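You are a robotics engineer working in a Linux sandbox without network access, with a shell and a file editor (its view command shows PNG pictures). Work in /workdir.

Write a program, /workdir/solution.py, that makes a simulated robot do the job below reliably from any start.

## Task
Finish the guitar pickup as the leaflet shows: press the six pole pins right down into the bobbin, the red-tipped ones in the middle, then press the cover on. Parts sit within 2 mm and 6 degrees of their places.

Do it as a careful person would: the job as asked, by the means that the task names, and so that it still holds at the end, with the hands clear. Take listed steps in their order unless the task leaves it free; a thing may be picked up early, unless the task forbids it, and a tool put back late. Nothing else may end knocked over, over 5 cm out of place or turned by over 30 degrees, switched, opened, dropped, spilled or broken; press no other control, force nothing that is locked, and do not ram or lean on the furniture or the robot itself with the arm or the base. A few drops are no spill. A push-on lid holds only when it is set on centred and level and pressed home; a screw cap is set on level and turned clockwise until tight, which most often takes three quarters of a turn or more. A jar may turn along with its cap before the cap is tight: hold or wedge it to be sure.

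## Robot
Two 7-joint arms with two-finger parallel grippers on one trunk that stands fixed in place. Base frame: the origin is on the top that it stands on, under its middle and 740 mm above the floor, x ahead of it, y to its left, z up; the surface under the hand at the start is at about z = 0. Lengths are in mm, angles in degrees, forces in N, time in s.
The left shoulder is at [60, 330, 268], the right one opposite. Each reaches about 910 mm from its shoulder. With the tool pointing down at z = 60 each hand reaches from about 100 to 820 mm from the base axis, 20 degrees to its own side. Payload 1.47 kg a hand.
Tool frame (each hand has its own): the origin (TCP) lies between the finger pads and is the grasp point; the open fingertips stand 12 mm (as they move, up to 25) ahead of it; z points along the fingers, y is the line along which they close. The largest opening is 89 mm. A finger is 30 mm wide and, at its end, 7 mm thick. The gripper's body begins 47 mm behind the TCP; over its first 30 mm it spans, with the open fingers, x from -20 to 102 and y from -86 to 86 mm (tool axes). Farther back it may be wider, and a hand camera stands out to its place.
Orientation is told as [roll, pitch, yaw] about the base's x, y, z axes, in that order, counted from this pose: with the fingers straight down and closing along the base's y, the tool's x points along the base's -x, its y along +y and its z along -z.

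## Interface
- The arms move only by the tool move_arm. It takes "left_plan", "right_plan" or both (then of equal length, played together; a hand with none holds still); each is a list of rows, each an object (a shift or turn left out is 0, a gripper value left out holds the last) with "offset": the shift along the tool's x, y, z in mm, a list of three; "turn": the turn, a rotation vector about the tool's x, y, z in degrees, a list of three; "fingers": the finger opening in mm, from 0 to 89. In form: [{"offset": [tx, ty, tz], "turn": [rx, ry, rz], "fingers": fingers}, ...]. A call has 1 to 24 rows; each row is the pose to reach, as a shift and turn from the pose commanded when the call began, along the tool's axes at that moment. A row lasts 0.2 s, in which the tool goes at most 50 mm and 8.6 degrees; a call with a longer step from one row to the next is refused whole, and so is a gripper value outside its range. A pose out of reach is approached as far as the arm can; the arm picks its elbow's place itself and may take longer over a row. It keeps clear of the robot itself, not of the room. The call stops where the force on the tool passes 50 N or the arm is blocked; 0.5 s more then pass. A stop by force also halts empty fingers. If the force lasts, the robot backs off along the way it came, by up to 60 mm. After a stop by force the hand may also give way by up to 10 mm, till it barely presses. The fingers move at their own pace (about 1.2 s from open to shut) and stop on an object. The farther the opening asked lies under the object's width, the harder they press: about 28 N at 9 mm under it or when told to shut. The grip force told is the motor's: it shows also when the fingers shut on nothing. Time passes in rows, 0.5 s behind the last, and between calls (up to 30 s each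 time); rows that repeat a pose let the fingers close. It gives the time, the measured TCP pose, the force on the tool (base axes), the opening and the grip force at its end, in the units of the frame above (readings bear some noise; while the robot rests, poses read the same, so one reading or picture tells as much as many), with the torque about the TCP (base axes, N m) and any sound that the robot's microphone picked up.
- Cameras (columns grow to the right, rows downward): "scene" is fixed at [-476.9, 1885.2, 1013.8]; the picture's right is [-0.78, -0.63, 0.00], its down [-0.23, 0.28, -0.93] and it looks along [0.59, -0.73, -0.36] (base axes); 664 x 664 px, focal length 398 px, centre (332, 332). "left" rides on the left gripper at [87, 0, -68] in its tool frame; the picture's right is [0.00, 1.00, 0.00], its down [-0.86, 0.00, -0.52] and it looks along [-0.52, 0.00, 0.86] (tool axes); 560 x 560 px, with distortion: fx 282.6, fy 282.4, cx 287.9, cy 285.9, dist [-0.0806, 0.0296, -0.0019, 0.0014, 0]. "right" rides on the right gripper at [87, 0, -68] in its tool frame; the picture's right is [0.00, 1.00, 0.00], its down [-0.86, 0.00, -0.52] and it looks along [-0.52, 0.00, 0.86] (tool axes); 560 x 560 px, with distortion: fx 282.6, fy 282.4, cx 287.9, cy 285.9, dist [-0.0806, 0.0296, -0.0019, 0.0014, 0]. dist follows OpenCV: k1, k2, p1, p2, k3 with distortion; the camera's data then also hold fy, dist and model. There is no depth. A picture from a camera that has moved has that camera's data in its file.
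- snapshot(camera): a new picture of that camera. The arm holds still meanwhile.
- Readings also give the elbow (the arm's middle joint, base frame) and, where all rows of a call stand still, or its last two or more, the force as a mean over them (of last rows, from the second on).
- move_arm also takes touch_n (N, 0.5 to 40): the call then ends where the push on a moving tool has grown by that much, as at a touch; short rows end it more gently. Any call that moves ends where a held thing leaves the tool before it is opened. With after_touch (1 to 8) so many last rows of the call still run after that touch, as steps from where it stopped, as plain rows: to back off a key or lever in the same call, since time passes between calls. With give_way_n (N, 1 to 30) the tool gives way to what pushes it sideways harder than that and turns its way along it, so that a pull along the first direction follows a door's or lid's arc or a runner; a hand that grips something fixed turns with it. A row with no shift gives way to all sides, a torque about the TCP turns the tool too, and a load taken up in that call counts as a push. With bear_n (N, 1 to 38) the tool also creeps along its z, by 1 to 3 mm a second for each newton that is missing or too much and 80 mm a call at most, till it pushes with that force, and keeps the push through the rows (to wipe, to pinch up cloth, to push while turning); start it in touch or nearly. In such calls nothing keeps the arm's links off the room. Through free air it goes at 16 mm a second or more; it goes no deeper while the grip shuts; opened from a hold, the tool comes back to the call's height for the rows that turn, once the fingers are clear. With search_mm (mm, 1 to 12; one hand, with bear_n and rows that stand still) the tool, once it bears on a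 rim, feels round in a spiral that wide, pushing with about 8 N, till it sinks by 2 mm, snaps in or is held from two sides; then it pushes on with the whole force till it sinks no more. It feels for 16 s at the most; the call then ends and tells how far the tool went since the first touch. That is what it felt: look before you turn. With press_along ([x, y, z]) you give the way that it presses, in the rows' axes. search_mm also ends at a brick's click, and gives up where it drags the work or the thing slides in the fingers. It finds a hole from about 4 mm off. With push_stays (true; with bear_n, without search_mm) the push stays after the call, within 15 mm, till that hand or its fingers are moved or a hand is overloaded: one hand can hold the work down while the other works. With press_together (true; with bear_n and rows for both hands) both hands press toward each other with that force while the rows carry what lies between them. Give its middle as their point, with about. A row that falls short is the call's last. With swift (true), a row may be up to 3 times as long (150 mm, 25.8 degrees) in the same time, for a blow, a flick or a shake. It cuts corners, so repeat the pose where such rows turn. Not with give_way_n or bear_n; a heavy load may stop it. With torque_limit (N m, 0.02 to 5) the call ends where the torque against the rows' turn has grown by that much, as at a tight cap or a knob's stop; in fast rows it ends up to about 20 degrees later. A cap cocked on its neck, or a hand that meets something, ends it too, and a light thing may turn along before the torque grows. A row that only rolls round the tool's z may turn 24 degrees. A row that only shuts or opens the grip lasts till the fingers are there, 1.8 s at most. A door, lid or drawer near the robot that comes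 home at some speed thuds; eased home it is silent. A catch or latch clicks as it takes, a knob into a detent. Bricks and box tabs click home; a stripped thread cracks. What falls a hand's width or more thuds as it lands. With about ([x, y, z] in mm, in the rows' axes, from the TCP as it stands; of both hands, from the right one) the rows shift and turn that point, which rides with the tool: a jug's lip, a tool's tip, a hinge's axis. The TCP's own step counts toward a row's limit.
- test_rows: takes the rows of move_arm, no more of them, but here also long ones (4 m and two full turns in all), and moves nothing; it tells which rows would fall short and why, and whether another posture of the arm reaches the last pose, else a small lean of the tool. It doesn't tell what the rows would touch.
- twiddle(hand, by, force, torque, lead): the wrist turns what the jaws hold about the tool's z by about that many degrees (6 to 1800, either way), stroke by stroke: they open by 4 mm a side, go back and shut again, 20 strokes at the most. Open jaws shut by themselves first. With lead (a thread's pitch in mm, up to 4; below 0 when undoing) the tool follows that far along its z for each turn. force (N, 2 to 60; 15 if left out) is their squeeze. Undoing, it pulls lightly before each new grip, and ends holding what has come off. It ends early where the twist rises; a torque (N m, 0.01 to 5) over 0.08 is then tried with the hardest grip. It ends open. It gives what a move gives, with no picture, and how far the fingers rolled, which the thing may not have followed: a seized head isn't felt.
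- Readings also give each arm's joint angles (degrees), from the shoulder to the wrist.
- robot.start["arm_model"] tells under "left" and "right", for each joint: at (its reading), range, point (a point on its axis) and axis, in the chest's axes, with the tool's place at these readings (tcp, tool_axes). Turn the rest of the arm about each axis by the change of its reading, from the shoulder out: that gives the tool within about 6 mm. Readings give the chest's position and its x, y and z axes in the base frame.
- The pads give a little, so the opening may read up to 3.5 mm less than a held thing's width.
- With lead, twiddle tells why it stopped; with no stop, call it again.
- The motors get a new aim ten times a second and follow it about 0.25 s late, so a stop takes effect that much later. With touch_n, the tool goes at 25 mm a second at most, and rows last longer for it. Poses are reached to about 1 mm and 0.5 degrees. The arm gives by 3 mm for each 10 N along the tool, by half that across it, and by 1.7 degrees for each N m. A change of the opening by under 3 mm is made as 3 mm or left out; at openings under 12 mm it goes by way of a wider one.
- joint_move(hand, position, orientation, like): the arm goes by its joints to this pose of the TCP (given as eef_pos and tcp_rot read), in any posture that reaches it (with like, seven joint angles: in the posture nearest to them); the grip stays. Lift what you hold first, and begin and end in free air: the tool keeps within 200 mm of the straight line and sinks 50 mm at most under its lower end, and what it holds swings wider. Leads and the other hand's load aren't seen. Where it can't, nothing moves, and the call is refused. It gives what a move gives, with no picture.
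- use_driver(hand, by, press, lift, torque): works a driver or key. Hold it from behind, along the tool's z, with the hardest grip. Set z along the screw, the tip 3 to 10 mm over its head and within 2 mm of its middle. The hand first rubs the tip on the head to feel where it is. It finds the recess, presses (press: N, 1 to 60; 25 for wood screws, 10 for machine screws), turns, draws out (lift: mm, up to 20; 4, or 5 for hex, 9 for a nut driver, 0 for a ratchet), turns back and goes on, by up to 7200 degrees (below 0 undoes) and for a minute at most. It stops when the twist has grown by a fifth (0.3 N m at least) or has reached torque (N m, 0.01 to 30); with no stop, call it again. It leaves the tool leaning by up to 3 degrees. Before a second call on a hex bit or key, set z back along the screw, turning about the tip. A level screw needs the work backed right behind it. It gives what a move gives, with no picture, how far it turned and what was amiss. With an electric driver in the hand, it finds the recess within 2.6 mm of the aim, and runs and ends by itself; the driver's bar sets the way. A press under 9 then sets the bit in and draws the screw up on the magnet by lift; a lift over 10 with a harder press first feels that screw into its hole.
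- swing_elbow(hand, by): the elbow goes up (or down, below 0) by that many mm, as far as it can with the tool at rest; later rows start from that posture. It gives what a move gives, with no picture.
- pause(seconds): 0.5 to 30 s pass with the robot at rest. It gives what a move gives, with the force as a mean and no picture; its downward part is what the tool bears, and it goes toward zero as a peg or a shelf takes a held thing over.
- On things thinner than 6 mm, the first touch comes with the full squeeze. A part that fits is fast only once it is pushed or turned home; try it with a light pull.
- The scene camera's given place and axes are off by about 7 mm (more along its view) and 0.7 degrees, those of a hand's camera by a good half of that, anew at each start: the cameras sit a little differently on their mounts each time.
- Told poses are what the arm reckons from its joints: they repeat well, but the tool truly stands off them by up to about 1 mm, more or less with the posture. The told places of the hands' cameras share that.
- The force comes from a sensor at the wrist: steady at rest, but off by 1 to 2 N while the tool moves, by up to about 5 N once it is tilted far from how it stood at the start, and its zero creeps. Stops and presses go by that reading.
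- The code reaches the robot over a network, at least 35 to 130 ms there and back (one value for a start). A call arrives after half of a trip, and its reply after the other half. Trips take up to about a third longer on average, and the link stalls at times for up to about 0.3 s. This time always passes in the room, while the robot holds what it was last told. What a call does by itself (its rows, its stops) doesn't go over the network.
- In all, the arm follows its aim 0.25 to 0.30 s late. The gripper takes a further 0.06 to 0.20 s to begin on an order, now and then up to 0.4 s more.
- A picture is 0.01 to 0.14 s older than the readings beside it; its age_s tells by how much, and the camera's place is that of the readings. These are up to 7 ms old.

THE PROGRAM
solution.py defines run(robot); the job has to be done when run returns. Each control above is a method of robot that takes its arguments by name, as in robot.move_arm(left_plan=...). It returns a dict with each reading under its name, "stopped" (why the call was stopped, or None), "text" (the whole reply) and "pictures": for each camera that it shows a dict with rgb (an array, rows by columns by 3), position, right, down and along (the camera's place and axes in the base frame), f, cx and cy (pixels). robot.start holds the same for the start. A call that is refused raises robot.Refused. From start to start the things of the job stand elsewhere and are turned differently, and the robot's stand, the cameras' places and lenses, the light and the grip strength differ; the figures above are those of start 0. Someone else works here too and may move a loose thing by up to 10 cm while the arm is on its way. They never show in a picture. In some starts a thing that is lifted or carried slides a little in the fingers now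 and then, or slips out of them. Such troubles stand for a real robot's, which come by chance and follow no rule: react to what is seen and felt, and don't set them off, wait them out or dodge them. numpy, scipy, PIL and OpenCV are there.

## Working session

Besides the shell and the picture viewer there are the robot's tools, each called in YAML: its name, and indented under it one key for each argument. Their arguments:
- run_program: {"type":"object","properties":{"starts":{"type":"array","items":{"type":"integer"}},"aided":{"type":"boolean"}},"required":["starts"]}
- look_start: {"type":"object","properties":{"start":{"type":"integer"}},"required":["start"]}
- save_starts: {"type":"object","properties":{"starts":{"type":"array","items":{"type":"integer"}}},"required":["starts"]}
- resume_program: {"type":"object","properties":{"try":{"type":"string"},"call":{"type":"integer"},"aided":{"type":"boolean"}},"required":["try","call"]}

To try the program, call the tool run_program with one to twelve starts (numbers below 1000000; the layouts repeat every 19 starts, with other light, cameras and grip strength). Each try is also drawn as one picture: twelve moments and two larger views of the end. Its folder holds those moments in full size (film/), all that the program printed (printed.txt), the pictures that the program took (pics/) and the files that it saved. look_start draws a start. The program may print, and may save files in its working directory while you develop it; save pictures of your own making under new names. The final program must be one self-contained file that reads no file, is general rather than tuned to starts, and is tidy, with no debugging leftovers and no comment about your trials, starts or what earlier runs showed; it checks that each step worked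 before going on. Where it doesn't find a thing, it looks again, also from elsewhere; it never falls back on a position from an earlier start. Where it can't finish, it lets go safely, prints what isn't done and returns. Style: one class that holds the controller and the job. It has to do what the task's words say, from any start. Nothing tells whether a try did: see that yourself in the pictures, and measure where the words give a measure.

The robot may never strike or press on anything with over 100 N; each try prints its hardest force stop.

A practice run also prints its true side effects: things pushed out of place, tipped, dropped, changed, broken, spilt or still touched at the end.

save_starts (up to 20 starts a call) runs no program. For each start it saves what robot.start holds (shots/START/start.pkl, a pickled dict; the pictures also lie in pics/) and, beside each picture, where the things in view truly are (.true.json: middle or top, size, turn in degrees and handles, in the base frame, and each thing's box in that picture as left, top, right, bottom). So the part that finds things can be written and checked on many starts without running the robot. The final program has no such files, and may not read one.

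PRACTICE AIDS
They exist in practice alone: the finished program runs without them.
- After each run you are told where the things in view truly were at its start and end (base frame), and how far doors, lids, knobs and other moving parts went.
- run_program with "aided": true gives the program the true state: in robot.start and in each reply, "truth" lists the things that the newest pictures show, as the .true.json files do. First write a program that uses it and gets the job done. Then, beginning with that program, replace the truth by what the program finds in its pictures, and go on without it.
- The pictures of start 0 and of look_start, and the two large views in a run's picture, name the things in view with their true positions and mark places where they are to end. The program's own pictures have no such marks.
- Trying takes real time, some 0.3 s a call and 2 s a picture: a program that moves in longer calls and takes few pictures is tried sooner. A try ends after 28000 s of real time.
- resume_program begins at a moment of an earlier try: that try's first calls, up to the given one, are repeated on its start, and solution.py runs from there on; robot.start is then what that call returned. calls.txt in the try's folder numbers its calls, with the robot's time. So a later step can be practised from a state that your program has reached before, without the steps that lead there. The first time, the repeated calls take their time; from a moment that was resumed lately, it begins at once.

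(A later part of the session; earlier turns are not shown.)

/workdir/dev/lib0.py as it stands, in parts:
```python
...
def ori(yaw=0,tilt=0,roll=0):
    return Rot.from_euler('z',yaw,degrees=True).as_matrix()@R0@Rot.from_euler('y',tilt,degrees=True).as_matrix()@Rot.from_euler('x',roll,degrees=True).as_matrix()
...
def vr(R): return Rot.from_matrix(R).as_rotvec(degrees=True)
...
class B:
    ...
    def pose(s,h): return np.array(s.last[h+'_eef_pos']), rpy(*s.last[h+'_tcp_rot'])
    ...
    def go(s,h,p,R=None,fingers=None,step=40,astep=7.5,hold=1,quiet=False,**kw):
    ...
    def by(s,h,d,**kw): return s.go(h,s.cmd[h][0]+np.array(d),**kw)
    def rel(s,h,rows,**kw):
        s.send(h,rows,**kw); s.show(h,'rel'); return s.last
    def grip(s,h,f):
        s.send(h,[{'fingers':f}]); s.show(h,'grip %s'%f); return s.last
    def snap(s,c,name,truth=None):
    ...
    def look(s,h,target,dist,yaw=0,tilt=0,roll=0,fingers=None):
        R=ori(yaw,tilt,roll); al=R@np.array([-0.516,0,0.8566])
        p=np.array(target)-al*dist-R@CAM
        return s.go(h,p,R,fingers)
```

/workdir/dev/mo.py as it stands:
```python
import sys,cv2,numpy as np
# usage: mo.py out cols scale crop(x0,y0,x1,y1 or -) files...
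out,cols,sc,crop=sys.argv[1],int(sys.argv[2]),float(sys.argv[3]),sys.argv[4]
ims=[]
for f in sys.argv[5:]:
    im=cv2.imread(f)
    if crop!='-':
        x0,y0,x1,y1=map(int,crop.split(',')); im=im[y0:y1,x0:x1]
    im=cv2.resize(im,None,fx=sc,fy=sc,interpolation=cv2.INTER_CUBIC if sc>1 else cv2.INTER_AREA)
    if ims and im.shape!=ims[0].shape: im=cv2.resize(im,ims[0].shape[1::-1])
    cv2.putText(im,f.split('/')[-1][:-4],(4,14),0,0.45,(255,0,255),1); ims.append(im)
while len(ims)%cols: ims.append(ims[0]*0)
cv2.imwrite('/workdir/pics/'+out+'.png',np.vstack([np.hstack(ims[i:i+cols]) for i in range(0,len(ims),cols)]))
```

View /workdir/pics/t1.png

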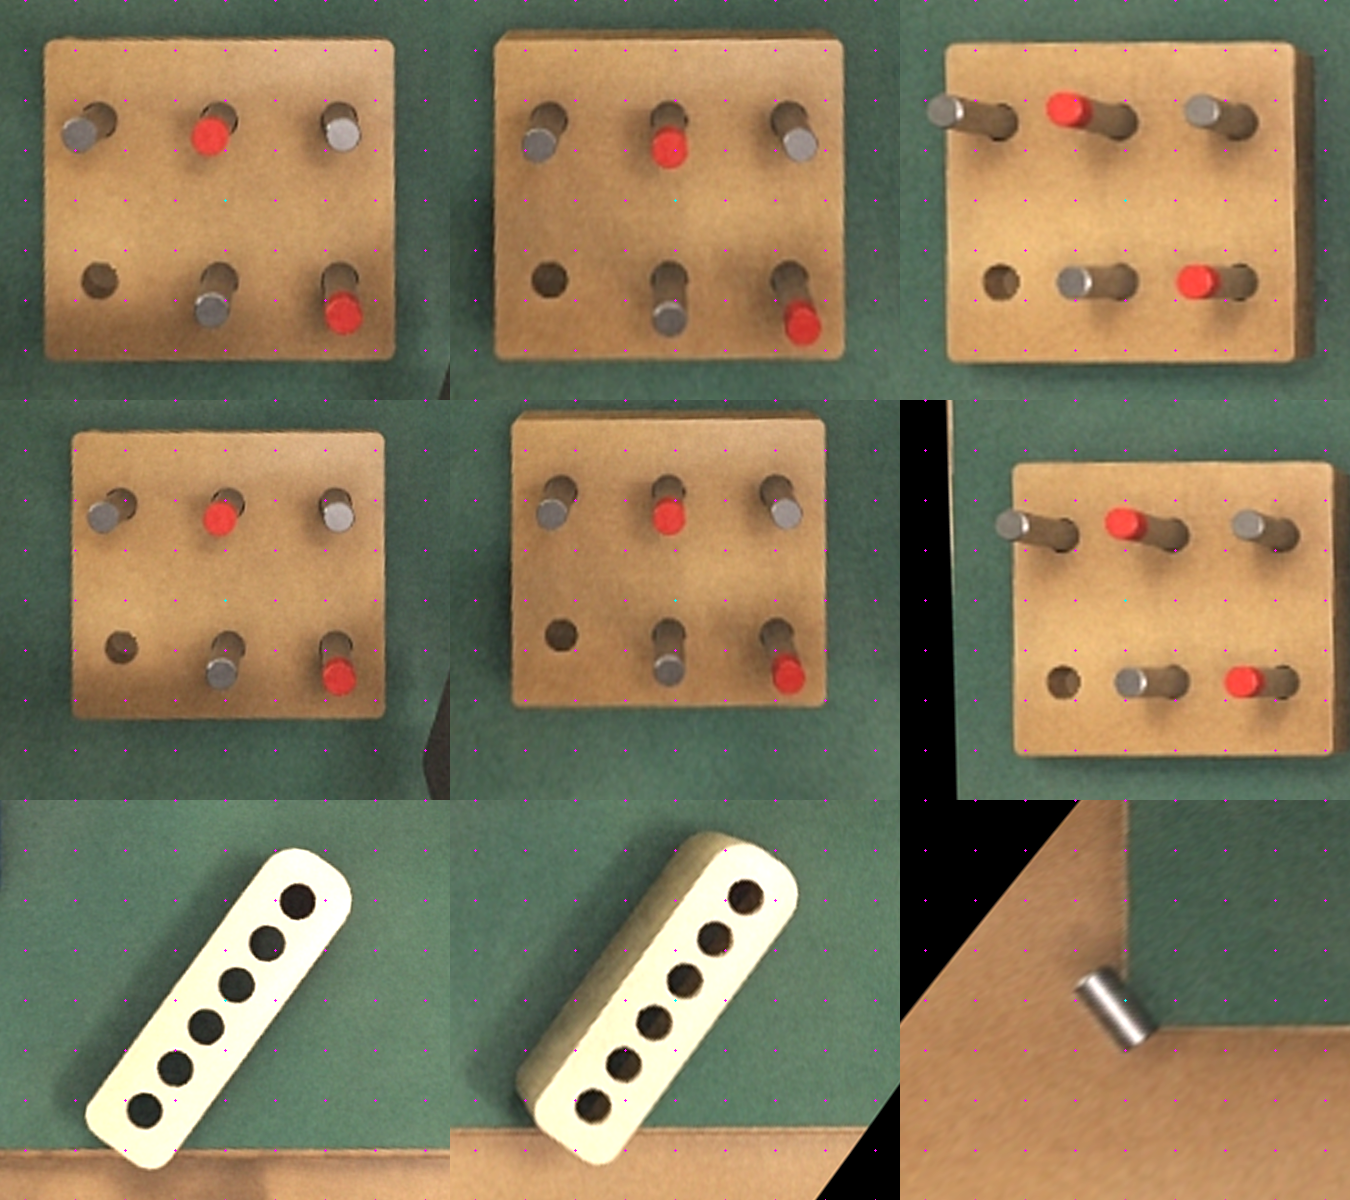

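```bash
cd /workdir/dev; cat >> lib0.py <<'E'
    def fine(s,h,name='tmp',truth=None):
        p=s.snap(h,name,truth)['pictures'][h]
        u,_,vt=np.linalg.svd(np.array([p['right'],p['down'],p['along']]).T); Rc=u@vt
        a=np.radians(31.1); M=np.array([[0,-np.cos(a),-np.sin(a)],[1,0,0],[0,-np.sin(a),np.cos(a)]])
        R=Rc@M.T; P=np.array(p['position'])-R@({'left':[86.5,0,-68.5],'right':[86.7,0,-67.8]}[h])
        print('     fine',P,'-cmd',P-s.cmd[h][0],vr(R@s.cmd[h][1].T),'-read',P-s.pose(h)[0])
        return P,R
E
cat > e3.py <<'E'
def run(robot):
    b=B(robot); L='left'
    b.go('right',[300,-380,300],ori(0))
    b.go(L,[261.8,0.6,100],ori(1.5,0),fingers=14)
    b.fine(L)
    for d in ([0,0,0],[0.3,0,0],[0.3,0,0],[0.3,0,0],[-0.3,0,0],[-0.3,0,0],[0,0.3,0],[0,0.3,0],[0,-0.3,0],[0,-.3,0],[0,0,-.3],[0,0,-.3]):
        b.by(L,d); b.fine(L)
    b.go(L,[261.8,0.6,62]); P,R=b.fine(L,'g0'); off=P-b.cmd[L][0]
    b.go(L,np.array([261.8,0.6,51])-off); b.fine(L,'g1')
    b.grip(L,0); b.fine(L,'g2','red')
    b.by(L,[0,0,45]); b.fine(L,'g3','red')
    a=np.array([np.cos(np.radians(-88.47)),np.sin(np.radians(-88.47)),0]); H=np.array([248.77,-105.73,47.9])-a*5.2
    b.go(L,H+[0,0,45],ori(1.5)); P,R=b.fine(L,'g4'); off=P-b.cmd[L][0]
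    b.go(L,H+[0,0,40.5]-off); b.fine(L,'g5','red')
    for i in range(10):
        b.by(L,[0,0,-1.2])
        if b.last['left_contact_force'][2]>15: break
    b.fine(L,'g6','red')
E
cat lib0.py e3.py > ../solution.py
```

```text
(no output)
```

run_program:
  starts: [1]
  aided: true

```text
start 1: the program ran to its end; ended at 34 s after 50 calls; force stops 0; side effects: pu pole3 is still touched; picture: runs/005_start1/film.png
truly, at the start (base frame, mm): clamped pickup bobbin middle [248.0, -106.0, 29.0], turned -88.0 degrees; plain pole pin middle [228.0, 47.0, 22.0], turned -88.0 degrees; plain pole pin middle [229.0, -1.0, 22.0], turned -88.0 degrees; red-tipped pole pin middle [228.0, 23.0, 23.0], turned -88.0 degrees; red-tipped pole pin middle [261.0, 0.0, 23.0], turned -88.0 degrees; plain pole pin middle [329.0, 82.0, 13.0], turned -127.0 degrees; plain pole pin middle [260.0, 24.0, 22.0], turned -88.0 degrees; cream pickup cover middle [310.0, -219.0, 17.0], turned -142.0 degrees; pickup leaflet middle [547.0, -94.0, 133.0], turned -92.0 degrees; pickup board middle [258.0, -106.0, 9.0], turned -88.0 degrees
truly, at the end (base frame, mm): clamped pickup bobbin middle [248.0, -107.0, 29.0], turned -88.0 degrees; plain pole pin middle [228.0, 47.0, 22.0], turned -88.0 degrees; plain pole pin middle [229.0, -1.0, 22.0], turned -88.0 degrees; red-tipped pole pin middle [228.0, 23.0, 23.0], turned -88.0 degrees; red-tipped pole pin middle [248.0, -101.0, 49.0], turned -88.0 degrees; plain pole pin middle [329.0, 82.0, 13.0], turned -127.0 degrees; plain pole pin middle [260.0, 24.0, 22.0], turned -88.0 degrees; cream pickup cover middle [310.0, -219.0, 17.0], turned -142.0 degrees; pickup board middle [258.0, -106.0, 9.0], turned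 -88.0 degrees; pickup leaflet middle [547.0, -94.0, 133.0], turned -92.0 degrees
.    50.47] -cmd [ 0.36  1.2  -0.26] [0.07 0.15 0.17] -read [0.98 0.5  0.17]
go [261.8  -0.2  95.7] t 21.2 l [261.5, -0.3, 95.7] e [-0.3 -0.1 -0. ] [-0.   0.2  0.1] F [0.1, -0.2, -0.1] op 6.5 26.9  
    red-tipped pole pin [228.0, 23.0, 23.0] -88.0 0 [13.0, 32.0]
    red-tipped pole pin [261.0, -1.0, 68.0] -88.0 1 [58.0, 77.0]
     fine [262.4   -0.06  95.8 ] -cmd [0.58 0.14 0.07] [0.08 0.13 0.19] -read [0.9  0.24 0.1 ]
go [ 248.6 -100.5   92.9] t 22.7 l [247.9, -100.5, 92.5] e [-0.7  0.  -0.4] [-0.   0.1  0.1] F [0.2, -0.2, -0.3] op 6.5 27.6  
     fine [ 248.7  -100.15   92.7 ] -cmd [ 0.07  0.38 -0.2 ] [0.06 0.13 0.14] -read [0.8  0.35 0.2 ]
go [ 248.6 -100.9   88.6] t 23.7 l [247.8, -100.7, 87.9] e [-0.8  0.2 -0.7] [-0.   0.2  0.1] F [-0.1, -0.1, 0.0] op 6.5 27.1  
    red-tipped pole pin [228.0, 23.0, 23.0] -88.0 0 [13.0, 32.0]
    red-tipped pole pin [248.0, -101.0, 60.0] -88.0 1 [51.0, 70.0]
     fine [ 248.9  -100.15   88.2 ] -cmd [ 0.34  0.76 -0.4 ] [0.1  0.14 0.17] -read [1.1  0.55 0.3 ]
go [ 248.6 -100.9   87.4] t 24.8 l [247.9, -100.9, 87.1] e [-0.7  0.  -0.3] [-0.   0.1  0.1] F [0.2, -0.2, -0.1] op 6.5 27.4  
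go [ 248.6 -100.9   86.2] t 25.7 l [248.0, -100.9, 86.0] e [-0.6  0.  -0.2] [-0.   0.1  0.1] F [0.0, -0.2, -0.2] op 6.5 27.4  
go [ 248.6 -100.9   85. ] t 26.7 l [247.8, -100.9, 84.9] e [-0.8  0.  -0.1] [-0.   0.1  0.1] F [-0.1, -0.5, -0.1] op 6.5 27.4  
go [ 248.6 -100.9   83.8] t 27.7 l [247.6, -100.8, 83.9] e [-1.   0.1  0.1] [-0.   0.1  0.1] F [-0.3, -0.3, -0.2] op 6.5 26.9  
go [ 248.6 -100.9   82.6] t 28.6 l [247.7, -100.6, 82.9] e [-0.9  0.3  0.3] [-0.   0.1  0.1] F [0.0, 0.0, 0.2] op 6.5 26.8  
go [ 248.6 -100.9   81.4] t 29.6 l [248.0, -100.7, 81.3] e [-0.6  0.2 -0.1] [-0.   0.1  0.1] F [0.2, 0.5, 1.3] op 6.5 26.8  
go [ 248.6 -100.9   80.2] t 30.6 l [248.0, -100.7, 80.8] e [-0.6  0.2  0.6] [-0.   0.1  0.1] F [0.2, 0.4, 2.0] op 6.5 26.8  
go [ 248.6 -100.9   79. ] t 31.6 l [248.2, -100.7, 80.2] e [-0.4  0.2  1.2] [-0.   0.1  0.1] F [0.0, 1.1, 3.1] op 6.5 27.3  
go [ 248.6 -100.9   77.8] t 32.5 l [248.1, -101.1, 79.4] e [-0.5 -0.2  1.6] [0.1 0.1 0.1] F [-0.3, 1.4, 4.4] op 6.5 26.9  
go [ 248.6 -100.9   76.6] t 33.5 l [248.1, -100.9, 77.1] e [-0.5  0.   0.5] [-0.   0.1  0.1] F [0.0, 0.5, 1.9] op 6.5 27.0  
    red-tipped pole pin [228.0, 23.0, 23.0] -88.0 0 [13.0, 32.0]
    red-tipped pole pin [248.0, -101.0, 49.0] -88.0 1 [40.0, 59.0]
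     fine [ 248.82 -100.48   77.12] -cmd [0.26 0.44 0.52] [0.09 0.12 0.17] -read [0.72 0.42 0.02]
```

```bash
cd /workdir/runs/005_start1; head -38 printed.txt | grep -v red-tip | cut -c1-125; cd /workdir/dev; R=../runs/005_start1; python3 mo.py t1 4 2.5 200,240,360,420 $R/g0.png $R/g1.png $R/g2.png $R/g3.png $R/g4.png $R/g5.png $R/g6.png
```

```text
go [ 300 -380  300] t 1.6 r [299.3, -379.8, 300.0] e [-0.7  0.2  0. ] [-0.   0.2  0.1] F [0.1, 0.2, -0.1] op 88.8 0.2  
go [261.8   0.6 100. ] t 3.8 l [261.2, 0.6, 99.7] e [-0.6  0.  -0.3] [0.1 0.1 0.1] F [0.3, -0.2, -0.4] op 13.7 0.0  
     fine [261.87   0.92 100.06] -cmd [0.07 0.32 0.06] [0.1  0.16 0.15] -read [0.67 0.32 0.36]
go [261.8   0.6 100. ] t 4.9 l [261.5, 0.7, 99.8] e [-0.3  0.1 -0.2] [-0.   0.1  0.1] F [0.3, -0.2, -0.3] op 13.7 0.1  
     fine [262.07   1.09 100.16] -cmd [0.27 0.49 0.16] [0.07 0.16 0.16] -read [0.57 0.39 0.36]
go [262.1   0.6 100. ] t 5.9 l [261.5, 0.8, 99.8] e [-0.6  0.2 -0.2] [-0.   0.1  0.1] F [0.2, -0.1, -0.2] op 13.7 0.1  
     fine [262.06   1.09 100.15] -cmd [-0.04  0.49  0.15] [0.07 0.17 0.16] -read [0.56 0.29 0.35]
go [262.4   0.6 100. ] t 7.0 l [262.4, 0.6, 99.8] e [-0.   0.  -0.2] [-0.   0.1  0.1] F [0.2, -0.2, -0.3] op 13.7 0.0  
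     fine [263.29   0.83  99.98] -cmd [ 0.89  0.23 -0.02] [0.07 0.15 0.19] -read [0.89 0.23 0.18]
go [262.7   0.6 100. ] t 8.0 l [262.3, 0.6, 99.9] e [-0.4  0.  -0.1] [-0.   0.1  0.1] F [0.1, -0.2, -0.3] op 13.7 0.0  
     fine [263.2    0.81  99.99] -cmd [ 0.5   0.21 -0.01] [0.07 0.14 0.17] -read [0.9  0.21 0.09]
go [262.4   0.6 100. ] t 9.1 l [262.3, 0.6, 99.9] e [-0.1  0.  -0.1] [-0.   0.1  0.1] F [0.2, -0.3, -0.5] op 13.7 0.1  
     fine [263.19   0.81  99.99] -cmd [ 0.79  0.21 -0.01] [0.07 0.14 0.17] -read [0.89 0.21 0.09]
go [262.1   0.6 100. ] t 10.1 l [261.4, 0.4, 99.9] e [-0.7 -0.2 -0.1] [-0.   0.1  0.1] F [0.2, -0.2, -0.2] op 13.7 0.0  
     fine [262.29   0.9   99.99] -cmd [ 0.19  0.3  -0.01] [0.07 0.14 0.17] -read [0.89 0.5  0.09]
go [262.1   0.9 100. ] t 11.2 l [261.5, 0.4, 99.9] e [-0.6 -0.5 -0.1] [-0.   0.1  0.1] F [0.1, -0.3, -0.3] op 13.7 0.2  
     fine [262.39   0.92  99.98] -cmd [ 0.29  0.02 -0.02] [0.07 0.15 0.18] -read [0.89 0.52 0.08]
go [262.1   1.2 100. ] t 12.2 l [261.4, 1.7, 99.8] e [-0.7  0.5 -0.2] [-0.   0.1  0.1] F [-0.1, -0.4, -0.4] op 13.7 0.1  
     fine [262.4    2.33  99.8 ] -cmd [ 0.3   1.13 -0.2 ] [0.06 0.13 0.2 ] -read [1.   0.63 0.  ]
go [262.1   0.9 100. ] t 13.2 l [261.4, 0.5, 100.0] e [-0.7 -0.4  0. ] [-0.   0.1  0.1] F [0.3, -0.6, -0.2] op 13.7 0.0  
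     fine [262.11   1.06  99.91] -cmd [ 0.01  0.16 -0.09] [0.08 0.13 0.14] -read [ 0.71  0.56 -0.09]
go [262.1   0.6 100. ] t 14.3 l [261.4, 0.5, 100.0] e [-0.7 -0.1  0. ] [-0.   0.1  0.1] F [0.4, -0.7, -0.3] op 13.7 0.1  
     fine [262.22   1.17 100.02] -cmd [0.12 0.57 0.02] [0.07 0.12 0.15] -read [0.82 0.67 0.02]
go [262.1   0.6  99.7] t 15.4 l [261.4, 0.5, 100.0] e [-0.7 -0.1  0.3] [-0.   0.1  0.1] F [0.3, -0.7, -0.2] op 13.7 0.0  
     fine [262.22   1.17 100.02] -cmd [0.12 0.57 0.32] [0.07 0.12 0.15] -read [0.82 0.67 0.02]
go [262.1   0.6  99.4] t 16.4 l [261.4, 0.5, 100.0] e [-0.7 -0.1  0.6] [-0.   0.1  0.1] F [0.3, -0.6, -0.3] op 13.7 0.2  
     fine [262.22   1.17 100.02] -cmd [0.12 0.57 0.62] [0.07 0.12 0.15] -read [0.82 0.67 0.02]
go [261.8   0.6  62. ] t 17.5 l [261.2, 0.8, 62.2] e [-0.6  0.2  0.2] [-0.   0.2  0.1] F [-0.2, -0.1, -0.2] op 13.7 0.1  
     fine [261.78   1.4   62.27] -cmd [-0.02  0.8   0.27] [0.07 0.15 0.16] -read [0.58 0.6  0.07]
go [261.8  -0.2  50.7] t 18.5 l [261.3, 0.4, 50.3] e [-0.5  0.6 -0.4] [-0.   0.2  0.1] F [0.1, -0.4, -0.1] op 13.7 0.0  
     fine [262.17   0.9   50.46] -cmd [ 0.35  1.1  -0.27] [0.07 0.16 0.17] -read [0.87 0.5  0.16]
grip 0 t 20.0 l [261.2, 0.5, 50.3] e [-0.6  0.7 -0.4] [-0.   0.1  0.1] F [0.2, -0.3, -0.1] op 6.5 27.8  
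     fine [262.18   1.    50.47] -cmd [ 0.36  1.2  -0.26] [0.07 0.15 0.17] -read [0.98 0.5  0.17]
go [261.8  -0.2  95.7] t 21.2 l [261.5, -0.3, 95.7] e [-0.3 -0.1 -0. ] [-0.   0.2  0.1] F [0.1, -0.2, -0.1] op 6.5 26.9  
```

View /workdir/pics/t1.png

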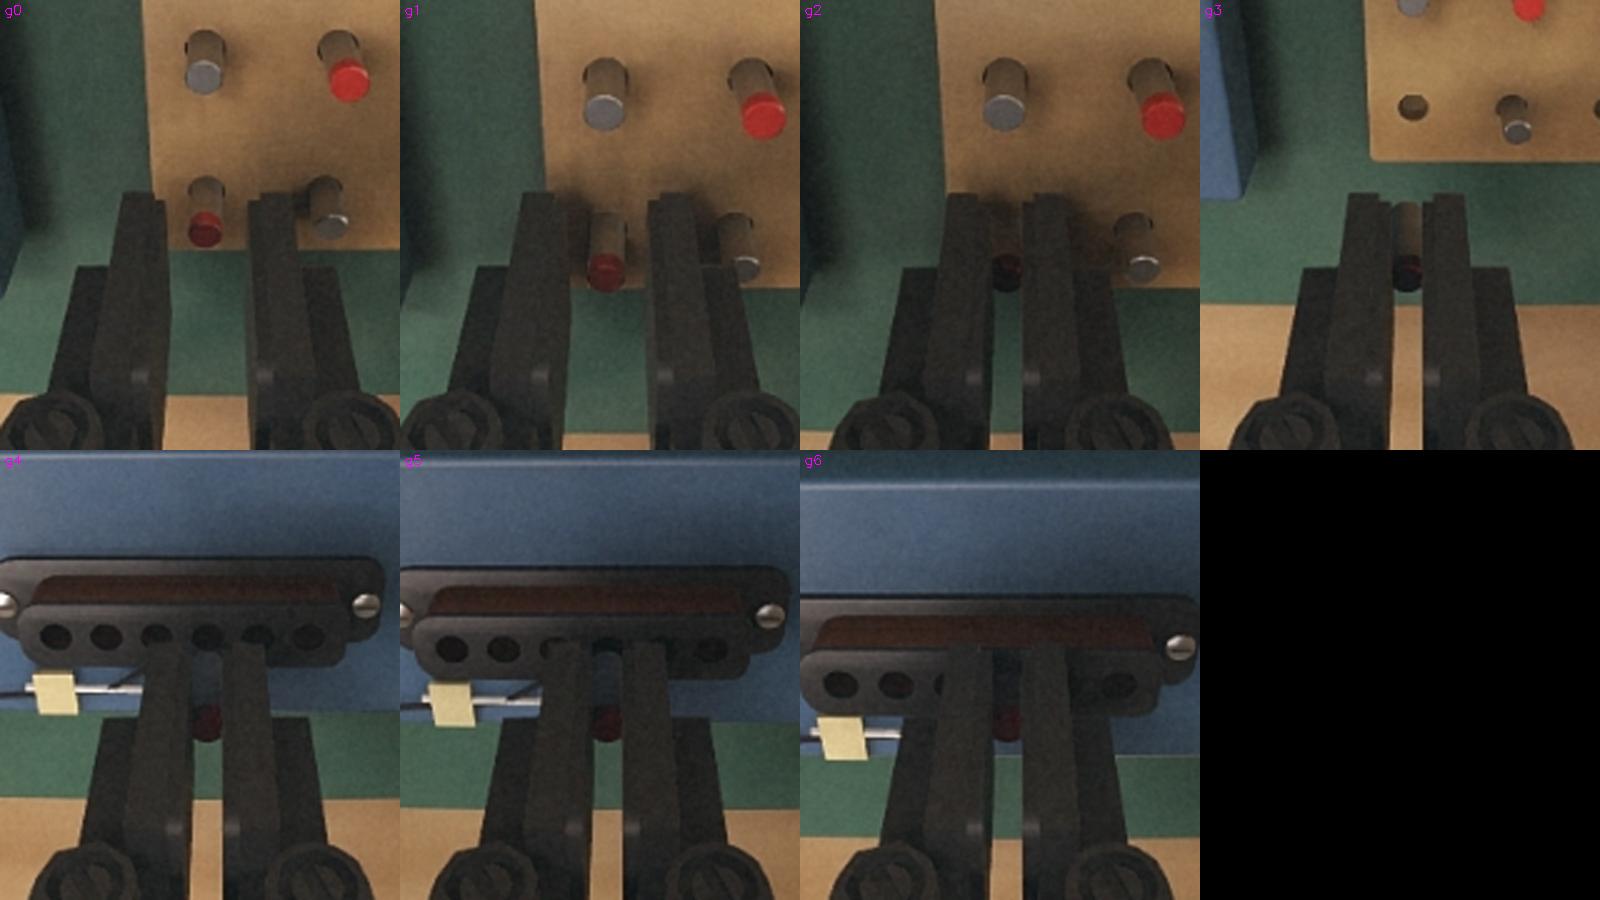

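```bash
cd /workdir/dev; cat > e4.py <<'E'
def run(robot):
    b=B(robot); L='left'
    b.grip(L,12); b.fine(L,'h0','red')
    b.by(L,[0,0,25]); b.fine(L,'h1','red')
    b.grip(L,0)
    b.go(L,[248.3,-100.7,86])
    for i in range(22):
        b.by(L,[0,0,-1.0])
        if b.last['left_contact_force'][2]>32: break
    b.fine(L,'h2','')
    b.by(L,[0,0,25],fingers=40); b.fine(L,'h3','p')
    b.look(L,[248,-106,47],130,0,-30)
    b.snap(L,'h4')
E
cat lib0.py e4.py > ../solution.py
```

```text
(no output)
```

resume_program:
  try: "005_start1"
  call: 50
  aided: true

```text
start 1: the program ran to its end; ended at 62 s after 33 calls; force stops 0; side effects: none; picture: runs/006_start1/film.png
truly, at the start (base frame, mm): clamped pickup bobbin middle [248.0, -106.0, 29.0], turned -88.0 degrees; plain pole pin middle [228.0, 47.0, 22.0], turned -88.0 degrees; plain pole pin middle [229.0, -1.0, 22.0], turned -88.0 degrees; red-tipped pole pin middle [228.0, 23.0, 23.0], turned -88.0 degrees; red-tipped pole pin middle [261.0, 0.0, 23.0], turned -88.0 degrees; plain pole pin middle [329.0, 82.0, 13.0], turned -127.0 degrees; plain pole pin middle [260.0, 24.0, 22.0], turned -88.0 degrees; cream pickup cover middle [310.0, -219.0, 17.0], turned -142.0 degrees; pickup leaflet middle [547.0, -94.0, 133.0], turned -92.0 degrees; pickup board middle [258.0, -106.0, 9.0], turned -88.0 degrees
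truly, at the end (base frame, mm): clamped pickup bobbin middle [248.0, -108.0, 29.0], turned -88.0 degrees; plain pole pin middle [229.0, -1.0, 22.0], turned -88.0 degrees; red-tipped pole pin middle [229.0, 23.0, 23.0], turned -88.0 degrees; red-tipped pole pin middle [248.0, -102.0, 47.0], turned -89.0 degrees; plain pole pin middle [329.0, 82.0, 13.0], turned -127.0 degrees; plain pole pin middle [261.0, 23.0, 22.0], turned -88.0 degrees; cream pickup cover middle [310.0, -219.0, 17.0], turned -142.0 degrees; pickup board middle [258.0, -107.0, 9.0], turned -88.0 degrees; pickup leaflet middle [547.0, -94.0, 133.0], turned -92.0 degrees
op 0.0 21.9  
go [ 248.3 -100.7   74. ] t 49.6 l [249.0, -101.8, 80.7] e [ 0.7 -1.1  6.7] [-0.1 -0.   0. ] F [-2.7, 4.0, 14.0] op 0.0 22.1  
go [ 248.3 -100.7   73. ] t 50.5 l [248.9, -101.9, 80.6] e [ 0.6 -1.2  7.6] [-0.1 -0.1  0.1] F [-1.8, 4.7, 15.8] op 0.0 22.2  
go [ 248.3 -100.7   72. ] t 51.5 l [249.0, -102.1, 80.6] e [ 0.7 -1.4  8.6] [-0.1 -0.1  0.1] F [-2.1, 5.8, 17.9] op 0.0 22.1  
go [ 248.3 -100.7   71. ] t 52.5 l [249.0, -102.1, 80.5] e [ 0.7 -1.4  9.5] [-0.2 -0.1  0.1] F [-2.5, 4.8, 19.0] op 0.0 22.2  
go [ 248.3 -100.7   70. ] t 53.5 l [248.9, -102.0, 80.3] e [ 0.6 -1.3 10.3] [-0.2 -0.1  0.1] F [-2.8, 5.8, 21.0] op 0.0 22.2  
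go [ 248.3 -100.7   69. ] t 54.4 l [249.0, -102.1, 80.2] e [ 0.7 -1.4 11.2] [-0.2 -0.1  0.1] F [-3.3, 6.7, 23.1] op 0.0 21.6  
go [ 248.3 -100.7   68. ] t 55.4 l [249.0, -102.2, 80.0] e [ 0.7 -1.5 12. ] [-0.2 -0.1  0.1] F [-3.3, 6.9, 23.3] op 0.0 21.9  
go [ 248.3 -100.7   67. ] t 56.4 l [249.0, -102.3, 79.9] e [ 0.7 -1.6 12.9] [-0.2 -0.1  0.1] F [-3.8, 7.7, 25.3] op 0.0 22.2  
go [ 248.3 -100.7   66. ] t 57.4 l [249.2, -102.7, 79.5] e [ 0.9 -2.  13.5] [-0.2 -0.1  0.1] F [-4.3, 8.6, 27.2] op 0.0 22.1  
go [ 248.3 -100.7   65. ] t 58.3 l [249.2, -102.8, 79.4] e [ 0.9 -2.1 14.4] [-0.2 -0.1  0.1] F [-4.7, 9.7, 29.2] op 0.0 22.0  
go [ 248.3 -100.7   64. ] t 59.3 l [249.3, -103.0, 79.2] e [ 1.  -2.3 15.2] [-0.2 -0.1  0.1] F [-5.1, 10.8, 31.2] op 0.0 22.2  
     fine [ 250.2  -102.63   79.44] -cmd [ 1.9  -1.93 15.44] [-0.15 -0.13  0.09] -read [0.9  0.37 0.24]
go [ 248.3 -100.7   89. ] t 60.4 l [248.2, -100.4, 87.9] e [-0.1  0.3 -1.1] [-0.2 -0.1  0.1] F [-0.2, 0.0, -0.3] op 40.1 0.0  
    clamped pickup bobbin [248.0, -108.0, 29.0] -88.0 0 [10.0, 47.0]
    plain pole pin [228.0, 47.0, 22.0] -88.0 0 [13.0, 30.0]
    plain pole pin [229.0, -1.0, 22.0] -88.0 0 [13.0, 30.0]
    red-tipped pole pin [229.0, 23.0, 23.0] -88.0 0 [13.0, 32.0]
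    red-tipped pole pin [248.0, -102.0, 47.0] -89.0 0 [37.0, 56.0]
    plain pole pin [329.0, 82.0, 13.0] -127.0 90 [9.0, 17.0]
    plain pole pin [261.0, 23.0, 22.0] -88.0 0 [13.0, 30.0]
    cream pickup cover [310.0, -219.0, 17.0] -142.0 0 [10.0, 24.0]
    pickup board [258.0, -107.0, 9.0] -88.0 0 [0.0, 18.0]
    pickup leaflet [547.0, -94.0, 133.0] -92.0 0 [0.0, 265.0]
     fine [249.17 -99.77  88.01] -cmd [ 0.87  0.93 -0.99] [-0.13 -0.11  0.11] -read [0.97 0.63 0.11]
go [ 243.6 -106.    94.5] t 62.2 l [243.9, -106.6, 94.4] e [ 0.3 -0.6 -0.1] [ 0.1 -0.1 -0.1] F [0.2, -0.2, -0.3] op 40.1 0.0
```

```bash
cd /workdir/runs/006_start1; head -28 printed.txt | cut -c1-125; cd /workdir/dev; R=../runs/006_start1; python3 mo.py t1 4 2.2 190,200,370,400 $R/h0.png $R/h1.png $R/h3.png $R/h4.png
```

```text
grip 12 t 34.6 l [248.0, -100.8, 76.8] e [-0.1  0.2 -0.2] [ 0.1  0.1 -0. ] F [0.0, -0.1, 0.0] op 12.0 0.0  
    red-tipped pole pin [228.0, 23.0, 23.0] -88.0 0 [13.0, 32.0]
    red-tipped pole pin [248.0, -101.0, 49.0] -88.0 1 [40.0, 59.0]
     fine [ 248.77 -100.27   76.76] -cmd [ 0.67  0.73 -0.24] [0.11 0.06 0.05] -read [ 0.77  0.53 -0.04]
go [ 248.1 -101.   102. ] t 35.6 l [248.3, -100.4, 101.6] e [ 0.2  0.6 -0.4] [0. 0. 0.] F [-0.2, -0.3, -0.1] op 12.0 0.0  
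    red-tipped pole pin [228.0, 23.0, 23.0] -88.0 0 [13.0, 32.0]
    red-tipped pole pin [248.0, -101.0, 49.0] -88.0 1 [40.0, 59.0]
     fine [ 249.23 -100.14  101.43] -cmd [ 1.13  0.86 -0.57] [0.05 0.02 0.06] -read [ 0.93  0.26 -0.17]
grip 0 t 36.9 l [248.5, -100.4, 101.5] e [ 0.4  0.6 -0.5] [0. 0. 0.] F [-0.1, -0.2, 0.0] op 0.0 22.7  
go [ 248.3 -100.7   86. ] t 37.9 l [248.2, -100.4, 85.5] e [-0.1  0.3 -0.5] [-0.   0.1  0. ] F [-0.1, -0.5, 0.3] op 0.0 22.0 
go [ 248.3 -100.7   85. ] t 38.8 l [247.9, -100.4, 84.2] e [-0.4  0.3 -0.8] [0. 0. 0.] F [0.1, -0.1, -0.2] op 0.0 22.7  
go [ 248.3 -100.7   84. ] t 39.8 l [248.2, -100.4, 83.4] e [-0.1  0.3 -0.6] [0. 0. 0.] F [0.0, 0.0, -0.3] op 0.0 22.6  
go [ 248.3 -100.7   83. ] t 40.8 l [248.0, -100.5, 82.7] e [-0.3  0.2 -0.3] [0. 0. 0.] F [0.1, -0.3, 0.4] op 0.0 22.5  
go [ 248.3 -100.7   82. ] t 41.8 l [248.0, -100.6, 82.4] e [-0.3  0.1  0.4] [0. 0. 0.] F [0.0, -0.3, 1.6] op 0.0 21.3  
go [ 248.3 -100.7   81. ] t 42.7 l [248.0, -101.0, 81.4] e [-0.3 -0.3  0.4] [-0.1 -0.   0. ] F [0.1, -0.3, 3.3] op 0.0 22.8  
go [ 248.3 -100.7   80. ] t 43.7 l [248.2, -101.2, 81.1] e [-0.1 -0.5  1.1] [-0.1 -0.   0. ] F [-0.6, -0.1, 4.1] op 0.0 22.0 
go [ 248.3 -100.7   79. ] t 44.7 l [248.4, -101.2, 81.0] e [ 0.1 -0.5  2. ] [-0.1 -0.   0. ] F [-0.7, -0.1, 5.5] op 0.0 21.8 
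go [ 248.3 -100.7   78. ] t 45.7 l [248.5, -101.5, 80.8] e [ 0.2 -0.8  2.8] [-0.2 -0.   0. ] F [-1.3, 0.2, 7.2] op 0.0 22.5  
go [ 248.3 -100.7   77. ] t 46.6 l [248.6, -101.5, 80.8] e [ 0.3 -0.8  3.8] [-0.2 -0.   0. ] F [-1.2, 0.5, 7.3] op 0.0 22.0  
go [ 248.3 -100.7   76. ] t 47.6 l [248.6, -101.7, 80.7] e [ 0.3 -1.   4.7] [-0.1 -0.   0. ] F [-1.9, 1.8, 9.8] op 0.0 22.1  
go [ 248.3 -100.7   75. ] t 48.6 l [248.9, -101.7, 80.9] e [ 0.6 -1.   5.9] [-0.1 -0.1  0.1] F [-1.0, 2.8, 11.7] op 0.0 21.9 
go [ 248.3 -100.7   74. ] t 49.6 l [249.0, -101.8, 80.7] e [ 0.7 -1.1  6.7] [-0.1 -0.   0. ] F [-2.7, 4.0, 14.0] op 0.0 22.1 
go [ 248.3 -100.7   73. ] t 50.5 l [248.9, -101.9, 80.6] e [ 0.6 -1.2  7.6] [-0.1 -0.1  0.1] F [-1.8, 4.7, 15.8] op 0.0 22.2 
go [ 248.3 -100.7   72. ] t 51.5 l [249.0, -102.1, 80.6] e [ 0.7 -1.4  8.6] [-0.1 -0.1  0.1] F [-2.1, 5.8, 17.9] op 0.0 22.1 
go [ 248.3 -100.7   71. ] t 52.5 l [249.0, -102.1, 80.5] e [ 0.7 -1.4  9.5] [-0.2 -0.1  0.1] F [-2.5, 4.8, 19.0] op 0.0 22.2 
go [ 248.3 -100.7   70. ] t 53.5 l [248.9, -102.0, 80.3] e [ 0.6 -1.3 10.3] [-0.2 -0.1  0.1] F [-2.8, 5.8, 21.0] op 0.0 22.2 
go [ 248.3 -100.7   69. ] t 54.4 l [249.0, -102.1, 80.2] e [ 0.7 -1.4 11.2] [-0.2 -0.1  0.1] F [-3.3, 6.7, 23.1] op 0.0 21.6 
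go [ 248.3 -100.7   68. ] t 55.4 l [249.0, -102.2, 80.0] e [ 0.7 -1.5 12. ] [-0.2 -0.1  0.1] F [-3.3, 6.9, 23.3] op 0.0 21.9 
```

View /workdir/pics/t1.png

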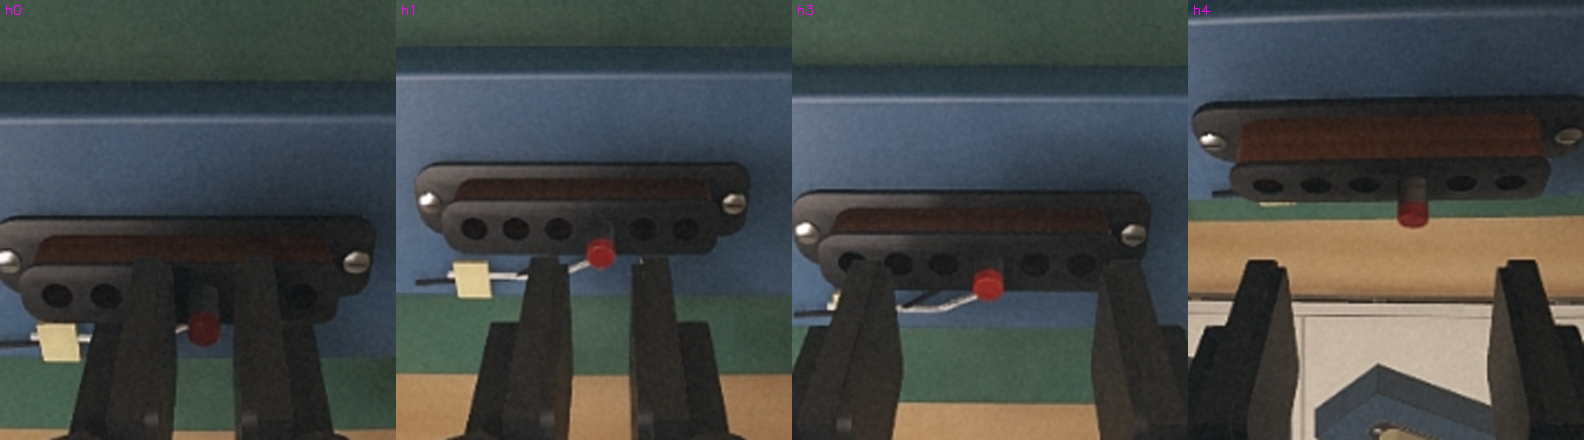

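```bash
cd /workdir/dev; sed -n 49,58p ../runs/006_start1/calls.txt; cat > e5.py <<'E'
def run(robot):
    b=B(robot); L='left'
    b.go(L,[248.3,-100.7,83])
    for f in (6,12,18,25,32,38):
        b.rel(L,[{}]*8,bear_n=f,give_way_n=1)
        b.snap(L,'tmp','red')
    b.go(L,[248.3,-100.7,100],fingers=30)
    b.fine(L,'h3','p')
E
cat lib0.py e5.py > ../solution.py
```

```text
49 33.5 s move_arm
50 33.6 s snapshot
51 34.6 s move_arm
52 34.6 s snapshot
53 35.6 s move_arm
54 35.7 s snapshot
55 36.9 s move_arm
56 37.9 s move_arm
57 38.8 s move_arm
58 39.8 s move_arm
```

resume_program:
  try: "006_start1"
  call: 55
  aided: true

```text
start 1: the program ran to its end; ended at 52 s after 15 calls; force stops 0; side effects: none; picture: runs/007_start1/film.png
truly, at the start (base frame, mm): clamped pickup bobbin middle [248.0, -106.0, 29.0], turned -88.0 degrees; plain pole pin middle [228.0, 47.0, 22.0], turned -88.0 degrees; plain pole pin middle [229.0, -1.0, 22.0], turned -88.0 degrees; red-tipped pole pin middle [228.0, 23.0, 23.0], turned -88.0 degrees; red-tipped pole pin middle [261.0, 0.0, 23.0], turned -88.0 degrees; plain pole pin middle [329.0, 82.0, 13.0], turned -127.0 degrees; plain pole pin middle [260.0, 24.0, 22.0], turned -88.0 degrees; cream pickup cover middle [310.0, -219.0, 17.0], turned -142.0 degrees; pickup leaflet middle [547.0, -94.0, 133.0], turned -92.0 degrees; pickup board middle [258.0, -106.0, 9.0], turned -88.0 degrees
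truly, at the end (base frame, mm): clamped pickup bobbin middle [248.0, -107.0, 29.0], turned -88.0 degrees; plain pole pin middle [228.0, 47.0, 22.0], turned -88.0 degrees; plain pole pin middle [229.0, -1.0, 22.0], turned -88.0 degrees; red-tipped pole pin middle [229.0, 23.0, 23.0], turned -88.0 degrees; red-tipped pole pin middle [248.0, -102.0, 42.0], turned -89.0 degrees; plain pole pin middle [329.0, 82.0, 13.0], turned -127.0 degrees; plain pole pin middle [261.0, 24.0, 22.0], turned -88.0 degrees; cream pickup cover middle [310.0, -219.0, 17.0], turned -142.0 degrees; pickup board middle [258.0, -106.0, 9.0], turned -88.0 degrees; pickup leaflet middle [547.0, -94.0, 133.0], turned -92.0 degrees
go [ 248.3 -100.7   83. ] t 37.9 l [247.9, -101.0, 82.4] e [-0.4 -0.3 -0.6] [-0.   0.1  0. ] F [0.0, -0.3, 0.2] op 0.0 22.9  
rel t 40.0 l [248.6, -102.0, 81.0] e [0. 0. 0.] [0. 0. 0.] F [0.1, 1.2, 6.7] op 0.0 21.5  
    red-tipped pole pin [228.0, 23.0, 23.0] -88.0 0 [13.0, 32.0]
rel t 42.3 l [248.1, -101.7, 79.1] e [0. 0. 0.] [0. 0. 0.] F [-0.2, 1.1, 10.6] op 0.0 22.1  
    red-tipped pole pin [228.0, 23.0, 23.0] -88.0 0 [13.0, 32.0]
rel t 44.5 l [248.2, -101.8, 74.7] e [0. 0. 0.] [0. 0. 0.] F [0.3, 0.1, 16.7] op 0.0 22.2  ['heard: snap']
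    red-tipped pole pin [228.0, 23.0, 23.0] -88.0 0 [13.0, 32.0]
rel t 46.8 l [248.2, -101.7, 74.4] e [0. 0. 0.] [0. 0. 0.] F [-1.0, -0.7, 24.0] op 0.0 22.1  
    red-tipped pole pin [229.0, 23.0, 23.0] -88.0 0 [13.0, 32.0]
rel t 49.0 l [248.0, -101.6, 74.4] e [0. 0. 0.] [0. 0. 0.] F [0.1, 0.2, 31.9] op 0.0 22.1  
    red-tipped pole pin [229.0, 23.0, 22.0] -88.0 0 [13.0, 32.0]
rel t 51.3 l [247.9, -101.4, 74.3] e [0. 0. 0.] [0. 0. 0.] F [0.4, -1.0, 37.3] op 0.0 21.7  
    red-tipped pole pin [229.0, 23.0, 22.0] -88.0 0 [13.0, 32.0]
go [ 248.3 -100.7  100. ] t 52.3 l [243.9, -89.8, 75.3] e [ -4.4  10.9 -24.7] [2.1 1.5 0. ] F [0.1, 0.0, 0.5] op 30.0 0.1  
    clamped pickup bobbin [248.0, -107.0, 29.0] -88.0 0 [10.0, 47.0]
    plain pole pin [228.0, 47.0, 22.0] -88.0 0 [13.0, 30.0]
    plain pole pin [229.0, -1.0, 22.0] -88.0 0 [13.0, 30.0]
    red-tipped pole pin [229.0, 23.0, 23.0] -88.0 0 [13.0, 32.0]
    red-tipped pole pin [248.0, -102.0, 42.0] -89.0 1 [32.0, 51.0]
    plain pole pin [329.0, 82.0, 13.0] -127.0 90 [9.0, 17.0]
    plain pole pin [261.0, 24.0, 22.0] -88.0 0 [13.0, 30.0]
    cream pickup cover [310.0, -219.0, 17.0] -142.0 0 [10.0, 24.0]
    pickup board [258.0, -106.0, 9.0] -88.0 0 [0.0, 18.0]
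    pickup leaflet [547.0, -94.0, 133.0] -92.0 0 [0.0, 265.0]
     fine [244.74 -89.36  75.45] -cmd [ -3.56  11.34 -24.55] [2.12 1.45 0.03] -read [0.84 0.44 0.15]
```

```bash
cd /workdir/dev; sed -n 36,41p ../runs/005_start1/calls.txt; cat > e6.py <<'E'
def run(robot):
    b=B(robot); L='left'; R=ori(1.5)
    H=np.array([248.3,-100.9,0])
    for d in ([0,0],[.7,0],[1.4,0],[2,0],[-.7,0],[-1.4,0],[-2,0],[0,.7],[0,1.4],[0,-.7],[0,-1.4]):
        b.go(L,H+[*d,88],R,quiet=True); b.go(L,H+[*d,80],R,step=1,touch_n=3)
        b.by(L,[0,0,5],quiet=True)
    for d in ([1.5,0],[0,-2]):
        b.go(L,H+[*d,86],R)
        b.rel(L,[{}]*4,bear_n=8,search_mm=3)
        print(b.last['left_tcp_rot'])
        b.rel(L,[{}]*6,bear_n=1,give_way_n=1)
        print(b.last['left_tcp_rot'])
        b.by(L,[0,0,20])
        b.snap(L,'tmp','p')
E
cat lib0.py e6.py > ../solution.py
```

```text
36 22.7 s move_arm
37 22.7 s snapshot
38 23.7 s move_arm
39 23.8 s snapshot
40 24.8 s move_arm
41 25.7 s move_arm
```

resume_program:
  try: "005_start1"
  call: 39
  aided: true

```text
start 1: the program ran to its end; ended at 87 s after 43 calls; force stops 0; side effects: pu pole3 is still touched; picture: runs/008_start1/film.png
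truly, at the start (base frame, mm): clamped pickup bobbin middle [248.0, -106.0, 29.0], turned -88.0 degrees; plain pole pin middle [228.0, 47.0, 22.0], turned -88.0 degrees; plain pole pin middle [229.0, -1.0, 22.0], turned -88.0 degrees; red-tipped pole pin middle [228.0, 23.0, 23.0], turned -88.0 degrees; red-tipped pole pin middle [261.0, 0.0, 23.0], turned -88.0 degrees; plain pole pin middle [329.0, 82.0, 13.0], turned -127.0 degrees; plain pole pin middle [260.0, 24.0, 22.0], turned -88.0 degrees; cream pickup cover middle [310.0, -219.0, 17.0], turned -142.0 degrees; pickup leaflet middle [547.0, -94.0, 133.0], turned -92.0 degrees; pickup board middle [258.0, -106.0, 9.0], turned -88.0 degrees
truly, at the end (base frame, mm): clamped pickup bobbin middle [248.0, -107.0, 29.0], turned -88.0 degrees; plain pole pin middle [228.0, 47.0, 22.0], turned -88.0 degrees; plain pole pin middle [229.0, -1.0, 22.0], turned -88.0 degrees; red-tipped pole pin middle [229.0, 23.0, 23.0], turned -88.0 degrees; red-tipped pole pin middle [247.0, -102.0, 71.0], turned -103.0 degrees; plain pole pin middle [329.0, 82.0, 13.0], turned -127.0 degrees; plain pole pin middle [260.0, 24.0, 22.0], turned -88.0 degrees; cream pickup cover middle [310.0, -219.0, 17.0], turned -142.0 degrees; pickup board middle [258.0, -106.0, 9.0], turned -88.0 degrees; pickup leaflet middle [547.0, -94.0, 133.0], turned -92.0 degrees
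 249.8 -100.9   86. ] t 69.1 l [249.6, -101.9, 85.6] e [-0.2 -1.  -0.4] [ 0.  -0.1 -0.1] F [-0.3, -0.2, -0.1] op 6.0 27.6  
rel t 74.2 l [247.3, -101.4, 75.1] e [0. 0. 0.] [0. 0. 0.] F [0.2, -0.3, 1.1] op 6.0 27.7 stopped in row 4 (left hand): it sank and bears again, or is held from two sides; the comm ['the left tool went since the first touch: [-2.3, 1.0, -8.5]']
[0.4, -0.2, 1.4]
rel t 76.0 l [247.3, -101.4, 75.1] e [0. 0. 0.] [0. 0. 0.] F [-0.3, 0.8, 2.4] op 6.0 26.9  
[0.4, -0.2, 1.3]
go [ 247.3 -101.4   95.1] t 77.0 l [247.2, -100.9, 94.6] e [-0.1  0.5 -0.5] [0.1 0.  0. ] F [0.1, -0.4, -0.3] op 6.0 27.5  
    clamped pickup bobbin [248.0, -107.0, 29.0] -88.0 0 [10.0, 47.0]
    plain pole pin [228.0, 47.0, 22.0] -88.0 0 [13.0, 30.0]
    plain pole pin [229.0, -1.0, 22.0] -88.0 0 [13.0, 30.0]
    red-tipped pole pin [229.0, 23.0, 23.0] -88.0 0 [13.0, 32.0]
    red-tipped pole pin [248.0, -101.0, 67.0] -103.0 4 [57.0, 77.0]
    plain pole pin [329.0, 82.0, 13.0] -127.0 90 [9.0, 17.0]
    plain pole pin [260.0, 24.0, 22.0] -88.0 0 [13.0, 30.0]
    cream pickup cover [310.0, -219.0, 17.0] -142.0 0 [10.0, 24.0]
    pickup board [258.0, -106.0, 9.0] -88.0 0 [0.0, 18.0]
    pickup leaflet [547.0, -94.0, 133.0] -92.0 0 [0.0, 265.0]
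go [ 248.3 -102.9   86. ] t 78.0 l [247.9, -102.9, 85.7] e [-0.4  0.  -0.3] [-0.1 -0.2 -0.2] F [-0.4, 0.0, -0.2] op 6.0 27.3  
rel t 83.7 l [246.1, -101.2, 77.9] e [0. 0. 0.] [0. 0. 0.] F [0.0, -0.3, 1.4] op 6.0 27.4 stopped in row 4 (left hand): it sank and bears again, or is held from two sides; the comm ['the left tool went since the first touch: [-2.1, 2.4, -6.1]']
[-0.1, -0.2, 1.6]
rel t 85.5 l [246.0, -101.2, 77.9] e [0. 0. 0.] [0. 0. 0.] F [-0.3, -0.3, 0.4] op 6.0 27.7  
[-0.1, -0.2, 1.6]
go [ 246.  -101.2   97.9] t 86.5 l [245.7, -101.2, 97.8] e [-0.3  0.  -0.1] [0. 0. 0.] F [0.0, 0.0, -0.2] op 6.0 26.9  
    clamped pickup bobbin [248.0, -107.0, 29.0] -88.0 0 [10.0, 47.0]
    plain pole pin [228.0, 47.0, 22.0] -88.0 0 [13.0, 30.0]
    plain pole pin [229.0, -1.0, 22.0] -88.0 0 [13.0, 30.0]
    red-tipped pole pin [229.0, 23.0, 23.0] -88.0 0 [13.0, 32.0]
    red-tipped pole pin [247.0, -102.0, 71.0] -103.0 8 [62.0, 81.0]
    plain pole pin [329.0, 82.0, 13.0] -127.0 90 [9.0, 17.0]
    plain pole pin [260.0, 24.0, 22.0] -88.0 0 [13.0, 30.0]
    cream pickup cover [310.0, -219.0, 17.0] -142.0 0 [10.0, 24.0]
    pickup board [258.0, -106.0, 9.0] -88.0 0 [0.0, 18.0]
    pickup leaflet [547.0, -94.0, 133.0] -92.0 0 [0.0, 265.0]
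```

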